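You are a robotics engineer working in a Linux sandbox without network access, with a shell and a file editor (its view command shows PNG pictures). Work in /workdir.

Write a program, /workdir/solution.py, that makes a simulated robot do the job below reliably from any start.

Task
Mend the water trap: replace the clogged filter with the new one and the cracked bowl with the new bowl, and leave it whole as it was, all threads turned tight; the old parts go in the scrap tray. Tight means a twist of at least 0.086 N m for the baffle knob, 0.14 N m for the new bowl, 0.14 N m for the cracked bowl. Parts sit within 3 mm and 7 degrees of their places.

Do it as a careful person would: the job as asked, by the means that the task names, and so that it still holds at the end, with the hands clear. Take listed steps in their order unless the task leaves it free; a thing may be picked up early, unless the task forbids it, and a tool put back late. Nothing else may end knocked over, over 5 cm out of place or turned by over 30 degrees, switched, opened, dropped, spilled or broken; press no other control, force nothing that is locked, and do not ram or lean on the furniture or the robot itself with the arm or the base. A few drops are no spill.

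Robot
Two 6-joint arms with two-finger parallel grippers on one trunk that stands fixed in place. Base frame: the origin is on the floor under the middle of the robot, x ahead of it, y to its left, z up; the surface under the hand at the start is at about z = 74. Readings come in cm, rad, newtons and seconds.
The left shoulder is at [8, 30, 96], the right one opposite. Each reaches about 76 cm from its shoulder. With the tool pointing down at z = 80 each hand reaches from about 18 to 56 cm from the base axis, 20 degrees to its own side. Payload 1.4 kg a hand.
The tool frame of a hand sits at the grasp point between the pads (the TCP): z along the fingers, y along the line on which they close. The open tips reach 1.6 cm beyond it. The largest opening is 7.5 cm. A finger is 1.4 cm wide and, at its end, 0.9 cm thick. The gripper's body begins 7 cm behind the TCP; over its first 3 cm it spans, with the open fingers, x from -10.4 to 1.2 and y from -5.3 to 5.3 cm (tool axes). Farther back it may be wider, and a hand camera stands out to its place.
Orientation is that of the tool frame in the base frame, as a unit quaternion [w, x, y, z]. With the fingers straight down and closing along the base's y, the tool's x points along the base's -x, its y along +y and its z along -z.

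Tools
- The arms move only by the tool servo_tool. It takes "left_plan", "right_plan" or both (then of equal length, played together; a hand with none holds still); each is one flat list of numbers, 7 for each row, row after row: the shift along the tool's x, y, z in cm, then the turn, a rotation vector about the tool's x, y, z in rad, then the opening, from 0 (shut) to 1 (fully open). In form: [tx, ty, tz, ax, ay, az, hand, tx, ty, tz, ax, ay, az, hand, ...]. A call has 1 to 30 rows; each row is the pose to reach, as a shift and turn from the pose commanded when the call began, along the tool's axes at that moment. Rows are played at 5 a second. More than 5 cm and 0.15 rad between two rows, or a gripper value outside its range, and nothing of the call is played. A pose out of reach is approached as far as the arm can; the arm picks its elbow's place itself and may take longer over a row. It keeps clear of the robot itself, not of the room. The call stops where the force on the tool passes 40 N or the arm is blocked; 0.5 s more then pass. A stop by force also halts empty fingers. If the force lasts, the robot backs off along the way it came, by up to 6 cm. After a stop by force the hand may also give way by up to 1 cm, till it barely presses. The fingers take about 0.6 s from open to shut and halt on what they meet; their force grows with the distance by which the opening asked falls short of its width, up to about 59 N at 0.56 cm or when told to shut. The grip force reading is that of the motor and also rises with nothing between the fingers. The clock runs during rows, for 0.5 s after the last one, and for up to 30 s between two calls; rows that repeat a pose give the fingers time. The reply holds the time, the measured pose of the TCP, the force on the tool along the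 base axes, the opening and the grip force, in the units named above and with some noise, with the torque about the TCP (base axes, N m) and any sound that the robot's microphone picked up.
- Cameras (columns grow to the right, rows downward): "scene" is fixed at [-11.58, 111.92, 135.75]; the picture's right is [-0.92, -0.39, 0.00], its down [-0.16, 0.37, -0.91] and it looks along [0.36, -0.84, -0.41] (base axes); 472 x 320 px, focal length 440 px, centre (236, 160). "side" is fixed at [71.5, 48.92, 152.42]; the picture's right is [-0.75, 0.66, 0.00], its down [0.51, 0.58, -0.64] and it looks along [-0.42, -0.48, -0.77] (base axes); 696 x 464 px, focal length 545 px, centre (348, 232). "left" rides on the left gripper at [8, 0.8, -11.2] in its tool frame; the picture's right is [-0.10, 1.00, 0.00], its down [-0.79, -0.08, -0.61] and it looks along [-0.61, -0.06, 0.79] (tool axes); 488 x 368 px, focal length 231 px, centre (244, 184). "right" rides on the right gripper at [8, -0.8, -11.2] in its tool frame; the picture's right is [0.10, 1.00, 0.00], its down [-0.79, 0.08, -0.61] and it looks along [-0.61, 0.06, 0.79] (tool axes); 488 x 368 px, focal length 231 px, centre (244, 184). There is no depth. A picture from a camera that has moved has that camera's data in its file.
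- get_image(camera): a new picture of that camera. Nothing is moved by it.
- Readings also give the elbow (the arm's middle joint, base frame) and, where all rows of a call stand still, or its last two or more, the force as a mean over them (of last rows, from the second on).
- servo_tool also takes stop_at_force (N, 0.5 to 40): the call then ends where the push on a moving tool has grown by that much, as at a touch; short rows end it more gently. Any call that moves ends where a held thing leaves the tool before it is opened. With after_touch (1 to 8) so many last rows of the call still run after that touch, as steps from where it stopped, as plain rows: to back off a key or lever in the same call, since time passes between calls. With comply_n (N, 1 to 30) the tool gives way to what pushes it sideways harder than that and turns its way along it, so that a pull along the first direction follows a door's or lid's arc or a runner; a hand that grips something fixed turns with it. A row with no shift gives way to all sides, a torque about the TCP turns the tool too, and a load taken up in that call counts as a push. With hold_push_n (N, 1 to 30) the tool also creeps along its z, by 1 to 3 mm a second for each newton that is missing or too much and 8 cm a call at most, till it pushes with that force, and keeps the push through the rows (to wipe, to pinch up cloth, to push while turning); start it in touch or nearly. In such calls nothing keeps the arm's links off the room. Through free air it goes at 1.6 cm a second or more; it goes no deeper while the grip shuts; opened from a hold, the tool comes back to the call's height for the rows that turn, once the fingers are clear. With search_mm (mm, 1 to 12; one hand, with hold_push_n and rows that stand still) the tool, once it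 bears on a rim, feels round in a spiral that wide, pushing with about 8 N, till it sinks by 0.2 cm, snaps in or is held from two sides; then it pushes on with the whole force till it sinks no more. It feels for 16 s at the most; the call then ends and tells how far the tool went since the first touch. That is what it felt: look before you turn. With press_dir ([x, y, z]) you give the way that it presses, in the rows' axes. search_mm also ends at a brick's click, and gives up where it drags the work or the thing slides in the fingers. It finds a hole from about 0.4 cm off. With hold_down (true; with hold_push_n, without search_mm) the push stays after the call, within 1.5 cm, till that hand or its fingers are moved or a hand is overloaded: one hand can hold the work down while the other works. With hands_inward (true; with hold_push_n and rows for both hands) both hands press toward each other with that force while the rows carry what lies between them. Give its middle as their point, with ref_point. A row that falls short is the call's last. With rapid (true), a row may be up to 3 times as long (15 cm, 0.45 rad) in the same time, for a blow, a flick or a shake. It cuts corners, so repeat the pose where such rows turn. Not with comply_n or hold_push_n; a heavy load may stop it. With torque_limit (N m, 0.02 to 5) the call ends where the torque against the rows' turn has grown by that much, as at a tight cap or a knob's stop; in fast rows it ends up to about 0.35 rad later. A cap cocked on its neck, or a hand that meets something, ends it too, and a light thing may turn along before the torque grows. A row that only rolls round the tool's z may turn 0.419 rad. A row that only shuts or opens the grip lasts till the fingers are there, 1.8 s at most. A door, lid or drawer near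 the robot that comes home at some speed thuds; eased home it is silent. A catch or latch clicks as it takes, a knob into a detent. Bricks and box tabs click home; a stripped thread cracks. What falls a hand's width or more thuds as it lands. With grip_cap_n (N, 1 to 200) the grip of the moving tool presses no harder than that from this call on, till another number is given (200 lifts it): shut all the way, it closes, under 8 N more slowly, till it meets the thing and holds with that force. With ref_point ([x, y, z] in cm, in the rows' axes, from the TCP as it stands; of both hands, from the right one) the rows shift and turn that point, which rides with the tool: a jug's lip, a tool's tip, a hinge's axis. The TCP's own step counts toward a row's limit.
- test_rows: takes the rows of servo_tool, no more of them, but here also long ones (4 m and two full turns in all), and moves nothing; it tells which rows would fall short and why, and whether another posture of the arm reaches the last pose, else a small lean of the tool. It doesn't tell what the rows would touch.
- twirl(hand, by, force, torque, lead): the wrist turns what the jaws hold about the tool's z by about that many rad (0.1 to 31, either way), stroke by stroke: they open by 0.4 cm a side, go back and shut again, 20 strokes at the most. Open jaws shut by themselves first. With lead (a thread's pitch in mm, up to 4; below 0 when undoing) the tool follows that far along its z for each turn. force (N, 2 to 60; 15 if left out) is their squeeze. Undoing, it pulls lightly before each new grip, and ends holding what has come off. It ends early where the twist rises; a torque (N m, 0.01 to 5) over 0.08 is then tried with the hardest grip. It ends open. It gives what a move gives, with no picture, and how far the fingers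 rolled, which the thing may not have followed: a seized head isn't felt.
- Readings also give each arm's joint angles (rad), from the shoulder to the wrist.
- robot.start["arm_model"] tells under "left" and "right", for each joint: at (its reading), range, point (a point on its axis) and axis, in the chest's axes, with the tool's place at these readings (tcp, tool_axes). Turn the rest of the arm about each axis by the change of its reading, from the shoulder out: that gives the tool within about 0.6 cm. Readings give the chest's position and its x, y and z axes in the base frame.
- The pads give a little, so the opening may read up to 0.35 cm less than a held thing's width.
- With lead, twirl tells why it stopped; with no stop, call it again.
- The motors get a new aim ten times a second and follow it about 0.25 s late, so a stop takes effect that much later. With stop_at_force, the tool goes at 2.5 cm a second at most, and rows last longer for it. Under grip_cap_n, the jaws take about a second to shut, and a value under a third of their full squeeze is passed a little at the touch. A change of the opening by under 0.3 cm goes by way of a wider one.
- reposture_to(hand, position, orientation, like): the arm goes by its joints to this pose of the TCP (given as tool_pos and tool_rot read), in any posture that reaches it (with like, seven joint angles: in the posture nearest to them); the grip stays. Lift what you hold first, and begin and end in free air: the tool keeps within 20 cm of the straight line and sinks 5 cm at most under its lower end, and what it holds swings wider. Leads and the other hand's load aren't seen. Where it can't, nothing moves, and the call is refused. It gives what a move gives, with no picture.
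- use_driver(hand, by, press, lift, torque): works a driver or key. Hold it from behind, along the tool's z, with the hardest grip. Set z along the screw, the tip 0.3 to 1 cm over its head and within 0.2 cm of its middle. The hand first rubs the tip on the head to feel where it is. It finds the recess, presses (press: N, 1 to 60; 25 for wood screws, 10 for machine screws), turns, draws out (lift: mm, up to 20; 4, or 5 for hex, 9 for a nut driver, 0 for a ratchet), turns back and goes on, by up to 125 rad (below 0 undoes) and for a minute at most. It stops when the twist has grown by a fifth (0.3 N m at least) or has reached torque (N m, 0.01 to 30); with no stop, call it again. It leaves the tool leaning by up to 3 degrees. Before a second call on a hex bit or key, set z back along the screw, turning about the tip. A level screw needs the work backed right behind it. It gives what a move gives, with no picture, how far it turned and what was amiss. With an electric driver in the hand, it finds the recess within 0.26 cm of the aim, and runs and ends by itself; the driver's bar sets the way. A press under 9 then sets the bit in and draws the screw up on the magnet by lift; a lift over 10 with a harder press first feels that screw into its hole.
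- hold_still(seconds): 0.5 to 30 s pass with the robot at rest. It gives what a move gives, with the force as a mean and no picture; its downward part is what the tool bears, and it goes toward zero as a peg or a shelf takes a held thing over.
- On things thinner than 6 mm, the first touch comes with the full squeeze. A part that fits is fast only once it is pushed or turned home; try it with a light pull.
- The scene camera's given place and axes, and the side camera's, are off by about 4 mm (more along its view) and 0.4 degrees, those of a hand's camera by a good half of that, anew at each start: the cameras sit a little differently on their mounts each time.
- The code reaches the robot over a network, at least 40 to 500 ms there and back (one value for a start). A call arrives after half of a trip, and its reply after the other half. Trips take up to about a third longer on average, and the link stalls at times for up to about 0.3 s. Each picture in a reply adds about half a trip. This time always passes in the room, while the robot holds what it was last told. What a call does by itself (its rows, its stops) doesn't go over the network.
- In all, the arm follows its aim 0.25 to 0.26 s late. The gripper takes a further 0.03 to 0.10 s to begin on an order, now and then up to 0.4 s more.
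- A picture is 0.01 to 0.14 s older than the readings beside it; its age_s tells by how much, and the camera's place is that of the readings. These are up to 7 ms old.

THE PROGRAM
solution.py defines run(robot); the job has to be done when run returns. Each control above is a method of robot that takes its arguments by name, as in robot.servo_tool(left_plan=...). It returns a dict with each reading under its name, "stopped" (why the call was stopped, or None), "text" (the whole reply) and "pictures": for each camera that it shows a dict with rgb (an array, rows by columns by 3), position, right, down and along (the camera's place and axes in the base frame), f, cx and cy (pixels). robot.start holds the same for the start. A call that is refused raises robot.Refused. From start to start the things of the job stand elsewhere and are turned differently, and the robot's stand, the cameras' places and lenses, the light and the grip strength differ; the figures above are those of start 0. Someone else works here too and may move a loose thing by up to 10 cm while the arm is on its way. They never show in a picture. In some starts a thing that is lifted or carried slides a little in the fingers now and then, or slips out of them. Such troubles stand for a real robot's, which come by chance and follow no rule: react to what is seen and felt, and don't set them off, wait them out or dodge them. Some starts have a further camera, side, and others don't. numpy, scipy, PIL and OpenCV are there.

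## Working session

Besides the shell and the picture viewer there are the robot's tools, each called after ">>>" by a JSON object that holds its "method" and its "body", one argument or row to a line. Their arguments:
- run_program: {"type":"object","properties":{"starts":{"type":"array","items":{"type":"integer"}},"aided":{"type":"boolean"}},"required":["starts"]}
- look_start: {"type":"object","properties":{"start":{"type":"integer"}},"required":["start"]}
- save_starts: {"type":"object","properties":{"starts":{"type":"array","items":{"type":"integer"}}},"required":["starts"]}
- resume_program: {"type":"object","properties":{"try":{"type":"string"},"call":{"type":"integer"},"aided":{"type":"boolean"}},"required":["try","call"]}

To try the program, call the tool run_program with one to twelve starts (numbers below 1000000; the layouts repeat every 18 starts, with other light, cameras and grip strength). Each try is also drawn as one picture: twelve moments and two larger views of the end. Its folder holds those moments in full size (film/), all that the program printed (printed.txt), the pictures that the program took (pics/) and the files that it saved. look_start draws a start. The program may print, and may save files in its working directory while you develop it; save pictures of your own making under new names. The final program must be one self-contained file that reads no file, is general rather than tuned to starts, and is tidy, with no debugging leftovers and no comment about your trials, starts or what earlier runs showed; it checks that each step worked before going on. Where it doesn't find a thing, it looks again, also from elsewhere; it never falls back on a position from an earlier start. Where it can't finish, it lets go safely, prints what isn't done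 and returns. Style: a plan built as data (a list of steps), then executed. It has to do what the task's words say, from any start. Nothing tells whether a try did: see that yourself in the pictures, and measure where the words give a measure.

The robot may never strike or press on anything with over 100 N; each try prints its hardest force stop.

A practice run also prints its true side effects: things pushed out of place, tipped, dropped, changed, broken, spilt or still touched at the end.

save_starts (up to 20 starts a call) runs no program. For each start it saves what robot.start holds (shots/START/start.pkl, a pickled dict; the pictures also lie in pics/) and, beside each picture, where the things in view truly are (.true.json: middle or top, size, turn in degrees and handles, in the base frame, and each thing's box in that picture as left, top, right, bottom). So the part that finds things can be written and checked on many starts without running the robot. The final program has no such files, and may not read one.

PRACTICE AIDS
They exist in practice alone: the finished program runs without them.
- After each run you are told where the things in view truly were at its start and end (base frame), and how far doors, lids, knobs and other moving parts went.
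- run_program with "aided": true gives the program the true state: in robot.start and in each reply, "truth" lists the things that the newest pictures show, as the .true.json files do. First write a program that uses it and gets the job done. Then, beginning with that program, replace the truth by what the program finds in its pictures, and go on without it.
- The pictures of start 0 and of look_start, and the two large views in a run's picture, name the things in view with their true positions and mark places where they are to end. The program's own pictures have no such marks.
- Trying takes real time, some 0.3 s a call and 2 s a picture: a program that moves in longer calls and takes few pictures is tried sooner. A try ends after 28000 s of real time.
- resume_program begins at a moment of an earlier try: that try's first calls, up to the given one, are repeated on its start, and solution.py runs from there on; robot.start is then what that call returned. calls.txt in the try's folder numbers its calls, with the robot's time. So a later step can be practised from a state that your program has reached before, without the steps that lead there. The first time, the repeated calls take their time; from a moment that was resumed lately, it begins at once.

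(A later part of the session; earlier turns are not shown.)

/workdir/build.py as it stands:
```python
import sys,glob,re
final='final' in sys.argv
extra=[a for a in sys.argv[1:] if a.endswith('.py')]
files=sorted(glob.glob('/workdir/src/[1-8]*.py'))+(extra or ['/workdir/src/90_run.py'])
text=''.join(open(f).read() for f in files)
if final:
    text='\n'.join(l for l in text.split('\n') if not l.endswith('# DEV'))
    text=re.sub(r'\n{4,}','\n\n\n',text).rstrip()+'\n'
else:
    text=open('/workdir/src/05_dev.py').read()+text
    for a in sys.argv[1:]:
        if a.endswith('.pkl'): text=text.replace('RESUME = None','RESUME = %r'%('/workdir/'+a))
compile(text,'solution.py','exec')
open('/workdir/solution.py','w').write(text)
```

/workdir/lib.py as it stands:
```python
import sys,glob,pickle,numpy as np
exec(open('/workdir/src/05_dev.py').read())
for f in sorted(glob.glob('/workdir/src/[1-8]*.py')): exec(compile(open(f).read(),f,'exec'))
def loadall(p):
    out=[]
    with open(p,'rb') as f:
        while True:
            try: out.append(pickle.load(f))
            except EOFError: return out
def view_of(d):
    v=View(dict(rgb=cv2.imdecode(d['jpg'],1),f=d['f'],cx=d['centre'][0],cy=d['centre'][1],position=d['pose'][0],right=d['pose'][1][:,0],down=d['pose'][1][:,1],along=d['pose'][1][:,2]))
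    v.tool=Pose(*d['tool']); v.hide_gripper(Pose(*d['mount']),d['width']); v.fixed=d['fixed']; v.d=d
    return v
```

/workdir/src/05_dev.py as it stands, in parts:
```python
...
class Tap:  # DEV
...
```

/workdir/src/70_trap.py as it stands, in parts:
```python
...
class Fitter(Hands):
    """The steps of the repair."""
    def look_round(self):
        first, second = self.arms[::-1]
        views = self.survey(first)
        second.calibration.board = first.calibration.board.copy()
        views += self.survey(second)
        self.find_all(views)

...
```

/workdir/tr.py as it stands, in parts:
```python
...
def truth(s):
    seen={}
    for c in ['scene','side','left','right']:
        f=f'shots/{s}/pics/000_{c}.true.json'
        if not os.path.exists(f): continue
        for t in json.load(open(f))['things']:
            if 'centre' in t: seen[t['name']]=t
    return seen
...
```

```bash
cd /workdir; cat t12.py; cat mont.py; cat t5.py; ls runs; ls shots | head -50; ls shots/6 shots/6/pics; nproc; cat shots/6/pics/000_side.true.json | head -c 3000
```

```text
from data import *
from mont import mont
import collections,time
R=collections.defaultdict(list); ims=collections.defaultdict(list); rng=np.random.default_rng(0); t0=time.time(); n=0
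for run in RUNS:
    for s in sights(run,3,72):
        b=s.bench; bowl=b.parts['cracked bowl']; covered=any(b.on_trap(b.parts[n]) for n in ('cracked bowl','new bowl'))
        for p in [*b.parts.values(),b.tray,b.head]:
            if p.pose is None or p is not b.head and p.name not in s.fresh: continue
            if covered and (p is b.head or p.kind in (KNOB,FILTER) and b.on_trap(p)): continue
            w=.25 if p is b.head or b.on_trap(p) else .7; g=p.pose.moved(np.r_[rng.uniform(-.6*w,.6*w,2),0])
            m=s.best(p,[g],lattice((EX,w,.12),(EY,w,.12)),STANDING if p is not b.tray else LYING); n+=1
            if m.pose is None or m.shown<0.4:
                e,c=s.edges(p,p.pose)
                if s.in_view(e.points).sum()/c>0.5: R[p.name].append([9,9,9,0,0,0])
                continue
            R[p.name].append([*(m.pose.p-p.pose.p),m.quality,m.shown,norm(p.pose.p-s.view.pose.p)])
            ims[p.name].append((m.quality,draw(s,p,m),'%s %d q%.2f e%.2f'%(run[4:],s.view.k,m.quality,norm((m.pose.p-p.pose.p)[:2]))))
print((time.time()-t0)/n)
for k,a in R.items():
    a=np.array(a); e=np.hypot(a[:,0],a[:,1])
    print('%-15s %3d'%(k,len(a)),'err',np.percentile(e,[50,90,98]),'z',np.percentile(a[e<5,2],[10,50,90]),'q',np.percentile(a[:,3],[2,10,50,90]))
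out=[]
for k,l in ims.items():
    l.sort(key=lambda x:x[0]); out+=[l[int(f*(len(l)-1))] for f in (0.02,0.15,0.5,0.75,0.95)]
mont([o[1] for o in out],5,'view/a.png',0.85,[o[2] for o in out])
import sys, cv2, numpy as np
def mont(files, cols, out, scale=1.0, labels=None):
    ims=[cv2.imread(f) if isinstance(f,str) else f for f in files]
    ims=[cv2.resize(i,None,fx=scale,fy=scale,interpolation=cv2.INTER_CUBIC if scale>1 else cv2.INTER_AREA) if scale!=1 else i for i in ims]
    h=max(i.shape[0] for i in ims); w=max(i.shape[1] for i in ims)
    rows=(len(ims)+cols-1)//cols
    M=np.zeros((rows*h,cols*w,3),np.uint8)
    for k,i in enumerate(ims):
        r,c=divmod(k,cols); M[r*h:r*h+i.shape[0],c*w:c*w+i.shape[1]]=i
        lab=labels[k] if labels else (files[k][-28:] if isinstance(files[k],str) else str(k))
        cv2.putText(M,lab,(c*w+3,r*h+12),0,0.4,(0,255,255),1)
    cv2.imwrite(out,M)
if __name__=='__main__':
    mont(sys.argv[4:],int(sys.argv[2]),sys.argv[1],float(sys.argv[3]))
from lib import *
import tr,time
exec(open('exp/stub.py').read())
LOG=lambda *a:None
for s in range(18):
    T=tr.truth(s)
    class R: start=dict(tr.start(s),truth=list(T.values())); Refused=None
    r=Tap(R); j=Stub(r)
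    for a in j.arms: a.calibration.board=r.board.copy(); a.parked=True
    j.find_all(None); P=j.bench.parts
    if s==6: P['new bowl'].pose=along(np.array([36.9,26.2,76.2])-r.board-3.6*heading(-0.3+np.pi),heading(-0.3+np.pi))
    t0=time.time(); out=[]
    def d(c): return c and '%s%.2f'%(c[0].name[0],angle_between(c[1].axis,-EZ)*np.sign(c[1].R[2,0]))
    for n in ('cracked bowl','baffle knob'):
        a,l,lo,hi=j.stroke_range(P[n]); out.append('%s %.1f %.1f'%(a.name[0],l,hi-lo))
        c=j.choose(P[n],j.tray_sites(P[n]) if 'bowl' in n else j.free_sites(P[n]),0); out.append(d(c)); P[n].pose=c[2]
    n='clogged filter'; c=j.choose(P[n],j.tray_sites(P[n]),0); out.append(d(c)); P[n].pose=c[2]
    for n in ('new filter','baffle knob','new bowl'):
        site=along(at_height(j.bench.trap,P[n].kind.loose))
        for hop in range(3):
            c=j.choose(P[n],[(site,0)],0 if 'bowl' in n else .55)
            if c: out.append(n[4]+':'+d(c)); break
            c=j.choose(P[n],j.free_sites(P[n]),0) or j.choose(P[n],j.lying_sites(P[n]),1.57); out.append('via '+d(c)); P[n].pose=c[2]
        P[n].pose=site
    print(s,out,'%.0fs'%(time.time()-t0))
003_start0
004_start14
004_start9
005_start15
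005_start2
006_start14
007_start14
008_start14
009_start14
010_start14
011_start14
012_start14
012_start9
013_start9
014_start9
015_start14
016_start14
017_start14
018_start14
019_start14
020_start12
020_start8
021_start14
022_start8
023_start1
023_start16
023_start3
023_start4
024_start1
025_start1
025_start13
025_start7
0
1
10
11
12
13
14
15
16
17
18
19
2
20
21
22
23
24
25
26
27
28
29
3
30
31
32
33
34
35
4
5
6
7
8
9
shots/6:
pics
start.pkl

shots/6/pics:
000_left.json
000_left.png
000_left.true.json
000_right.json
000_right.png
000_right.true.json
000_scene.json
000_scene.png
000_scene.true.json
000_side.json
000_side.png
000_side.true.json
2
{"time_s": 0.0, "things": [{"name": "new filter", "centre": [38.6, 3.2, 76.2], "size": [1.9, 1.9, 2.4], "yaw": -84.0, "tilt": 0, "foot_top_z": [75.0, 77.4], "box": [325, 177, 337, 195]}, {"name": "new bowl", "centre": [36.9, 26.2, 76.1], "size": [4.4, 4.3, 7.2], "yaw": 1.0, "tilt": 92, "foot_top_z": [73.1, 79.1], "box": [409, 104, 449, 139]}, {"name": "cracked bowl", "centre": [45.5, 1.5, 81.6], "size": [4.4, 4.3, 7.2], "yaw": -90.0, "tilt": 0, "foot_top_z": [78.0, 85.2], "box": [332, 184, 361, 226]}, {"name": "scrap tray", "top": [46.0, -13.0, 75.4], "size": [10.4, 14.4], "yaw": -90.0}, {"name": "scrap tray", "centre": [46.0, -13.0, 76.2], "size": [11.0, 15.0, 2.5], "yaw": -90.0, "tilt": 0, "foot_top_z": [75.0, 77.5], "box": [215, 215, 326, 327]}, {"name": "water trap head", "centre": [45.0, 1.5, 78.7], "size": [7.6, 5.3, 7.5], "yaw": -90.0, "tilt": 0, "foot_top_z": [75.0, 82.5], "box": [325, 203, 367, 238]}, {"name": "repair board", "centre": [50.5, 0.0, 75.0], "size": [40.0, 30.0, 2.1], "yaw": -90.0, "tilt": 0, "foot_top_z": [74.0, 76.1], "box": [198, 133, 517, 406]}]}
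```

View /workdir/start0/pics/000_side.png

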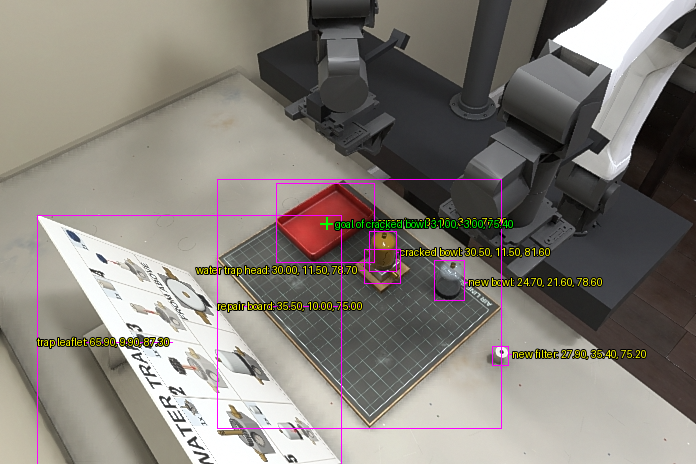

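```bash
cd /workdir; cat tr.py; python3 - <<'E'
import tr,numpy as np
np.set_printoptions(precision=1,suppress=True,linewidth=200)
for s in range(18):
    T=tr.truth(s); B=np.array(T['repair board']['centre'])
    print(s,'board',B,T['repair board']['yaw'],*['%s %s t%d'%(n[:5],np.array(T[n]['centre'])-B,T[n]['tilt']) for n in ('new filter','new bowl','scrap tray') if n in T and 'centre' in T[n]], T['scrap tray']['yaw'])
for s in range(18,36):
    T=tr.truth(s); B=np.array(T['repair board']['centre'])
    print(s,'board',B,T['repair board']['yaw'],*['%s %s t%d'%(n[:5],np.array(T[n]['centre'])-B,T[n]['tilt']) for n in ('new filter','new bowl','scrap tray') if n in T and 'centre' in T[n]], T['scrap tray']['yaw'])
E
```

```text
import json,os,pickle
def truth(s):
    seen={}
    for c in ['scene','side','left','right']:
        f=f'shots/{s}/pics/000_{c}.true.json'
        if not os.path.exists(f): continue
        for t in json.load(open(f))['things']:
            if 'centre' in t: seen[t['name']]=t
    return seen
def start(s): return pickle.load(open(f'shots/{s}/start.pkl','rb'))
0 board [35.5 10.  75. ] -90.0 new f [-7.6 25.4  0.2] t0 new b [-10.8  11.6   3.6] t0 scrap [ -4.5 -13.    1.2] t0 -90.0
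1 board [35.5  5.  75. ] -90.0 new f [-13.1  16.4   1.2] t0 new b [7.3 7.6 3.6] t0 scrap [ -4.5 -13.    1.2] t0 -90.0
2 board [35.5 -5.  75. ] -90.0 new f [-13.4  -1.9   1.2] t0 new b [1.8 0.5 3.6] t0 scrap [ -4.5 -13.    1.2] t0 -90.0
3 board [ 45.5 -10.   75. ] -90.0 new f [-7.5 19.2  1.2] t0 new b [4.5 9.5 3.6] t0 scrap [ -4.5 -13.    1.2] t0 -90.0
4 board [45.5  5.  75. ] -90.0 new f [-2.6 -8.   1.2] t0 new b [ 0.1 23.6  2.6] t0 scrap [6.7 5.7 1.2] t0 172.0
5 board [45.5 10.  75. ] -90.0 new f [-5.5 23.7  0.2] t0 new b [-9.1 11.1  3.6] t0 scrap [ -4.5 -13.    1.2] t0 -90.0
6 board [50.5  0.  75. ] -90.0 new f [-11.9   3.2   1.2] t0 new b [-13.6  26.2   1.1] t92 scrap [ -4.5 -13.    1.2] t0 -90.0
7 board [ 45.5 -10.   75. ] -90.0 new f [ 4.8 15.5  1.2] t0 new b [-2.7 16.7  3.6] t0 scrap [ -4.5 -13.    1.2] t0 -90.0
8 board [40.5 10.  75. ] -90.0 new f [-0.3 14.4  1.2] t0 new b [2.3 4.4 3.6] t0 scrap [ -4.5 -13.    1.2] t0 -90.0
9 board [35.5 -5.  75. ] -90.0 new f [ 5.4 11.5  1.2] t0 new b [3.3 0.6 3.6] t0 scrap [ -4.5 -13.    1.2] t0 -90.0
10 board [ 50.5 -10.   75. ] -90.0 new f [ 2.1 18.3  1.2] t0 new b [ 6.  10.7  3.6] t0 scrap [ -4.5 -13.    1.2] t0 -90.0
11 board [35.5  5.  75. ] -90.0 new f [5.6 4.8 1.2] t0 new b [-5.3 19.4  3.6] t0 scrap [ -4.5 -13.    1.2] t0 -90.0
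12 board [40.5 -5.  75. ] -90.0 new f [ 5.2 11.8  1.2] t0 new b [-4.8 17.7  3.6] t0 scrap [ -4.5 -13.    1.2] t0 -90.0
13 board [40.5  5.  75. ] -90.0 new f [-12.3   3.3   1.2] t0 new b [-13.6  24.5   2.6] t0 scrap [ -4.5 -13.    1.2] t0 -90.0
14 board [35.5  5.  75. ] -90.0 new f [-13.9  22.6   0.2] t0 new b [-6.8 18.   3.6] t0 scrap [ -4.5 -13.    1.2] t0 -90.0
15 board [ 35.5 -10.   75. ] -90.0 new f [4.4 2.8 1.2] t0 new b [-0.7 19.7  3.6] t0 scrap [ -4.5 -13.    1.2] t0 -90.0
16 board [40.5  5.  75. ] -90.0 new f [-17.6   9.7   0.2] t0 new b [-14.1   0.6   3.6] t0 scrap [ -4.5 -13.    1.2] t0 -90.0
17 board [45.5 -5.  75. ] -90.0 new f [7.7 6.2 1.2] t0 new b [-6.3 19.2  3.6] t0 scrap [ -4.5 -13.    1.2] t0 -90.0
18 board [35.5 10.  75. ] -90.0 new f [-7.6 25.4  0.2] t0 new b [-10.8  11.6   3.6] t0 scrap [ -4.5 -13.    1.2] t0 -90.0
19 board [35.5  5.  75. ] -90.0 new f [-13.1  16.4   1.2] t0 new b [7.3 7.6 3.6] t0 scrap [ -4.5 -13.    1.2] t0 -90.0
20 board [35.5 -5.  75. ] -90.0 new f [-13.4  -1.9   1.2] t0 new b [1.8 0.5 3.6] t0 scrap [ -4.5 -13.    1.2] t0 -90.0
21 board [ 45.5 -10.   75. ] -90.0 new f [-7.5 19.2  1.2] t0 new b [4.5 9.5 3.6] t0 scrap [ -4.5 -13.    1.2] t0 -90.0
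22 board [45.5  5.  75. ] -90.0 new f [-2.6 -8.   1.2] t0 new b [ 0.1 23.6  2.6] t0 scrap [6.7 5.7 1.2] t0 172.0
23 board [45.5 10.  75. ] -90.0 new f [-5.5 23.7  0.2] t0 new b [-9.1 11.1  3.6] t0 scrap [ -4.5 -13.    1.2] t0 -90.0
24 board [50.5  0.  75. ] -90.0 new f [-11.9   3.2   1.2] t0 new b [-13.6  26.2   1.1] t92 scrap [ -4.5 -13.    1.2] t0 -90.0
25 board [ 45.5 -10.   75. ] -90.0 new f [ 4.8 15.5  1.2] t0 new b [-2.7 16.7  3.6] t0 scrap [ -4.5 -13.    1.2] t0 -90.0
26 board [40.5 10.  75. ] -90.0 new f [-0.3 14.4  1.2] t0 new b [2.3 4.4 3.6] t0 scrap [ -4.5 -13.    1.2] t0 -90.0
27 board [35.5 -5.  75. ] -90.0 new f [ 5.4 11.5  1.2] t0 new b [3.3 0.6 3.6] t0 scrap [ -4.5 -13.    1.2] t0 -90.0
28 board [ 50.5 -10.   75. ] -90.0 new f [ 2.1 18.3  1.2] t0 new b [ 6.  10.7  3.6] t0 scrap [ -4.5 -13.    1.2] t0 -90.0
29 board [35.5  5.  75. ] -90.0 new f [5.6 4.8 1.2] t0 new b [-5.3 19.4  3.6] t0 scrap [ -4.5 -13.    1.2] t0 -90.0
30 board [40.5 -5.  75. ] -90.0 new f [ 5.2 11.8  1.2] t0 new b [-4.8 17.7  3.6] t0 scrap [ -4.5 -13.    1.2] t0 -90.0
31 board [40.5  5.  75. ] -90.0 new f [-12.3   3.3   1.2] t0 new b [-13.7  24.5   2.6] t0 scrap [ -4.5 -13.    1.2] t0 -90.0
32 board [35.5  5.  75. ] -90.0 new f [-13.9  22.6   0.2] t0 new b [-6.8 18.   3.6] t0 scrap [ -4.5 -13.    1.2] t0 -90.0
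33 board [ 35.5 -10.   75. ] -90.0 new f [4.4 2.8 1.2] t0 new b [-0.7 19.7  3.6] t0 scrap [ -4.5 -13.    1.2] t0 -90.0
34 board [40.5  5.  75. ] -90.0 new f [-17.6   9.7   0.2] t0 new b [-14.1   0.6   3.6] t0 scrap [ -4.5 -13.    1.2] t0 -90.0
35 board [45.5 -5.  75. ] -90.0 new f [7.7 6.2 1.2] t0 new b [-6.3 19.2  3.6] t0 scrap [ -4.5 -13.    1.2] t0 -90.0
```

```bash
cd /workdir; cat > exp/e20.py <<'E'

def run(robot):
    robot = Tap(robot)
    job = Fitter(robot)
    job.find_all = lambda views: None
    job.look_round()
E
python3 build.py exp/e20.py
```

```text
(no output)
```

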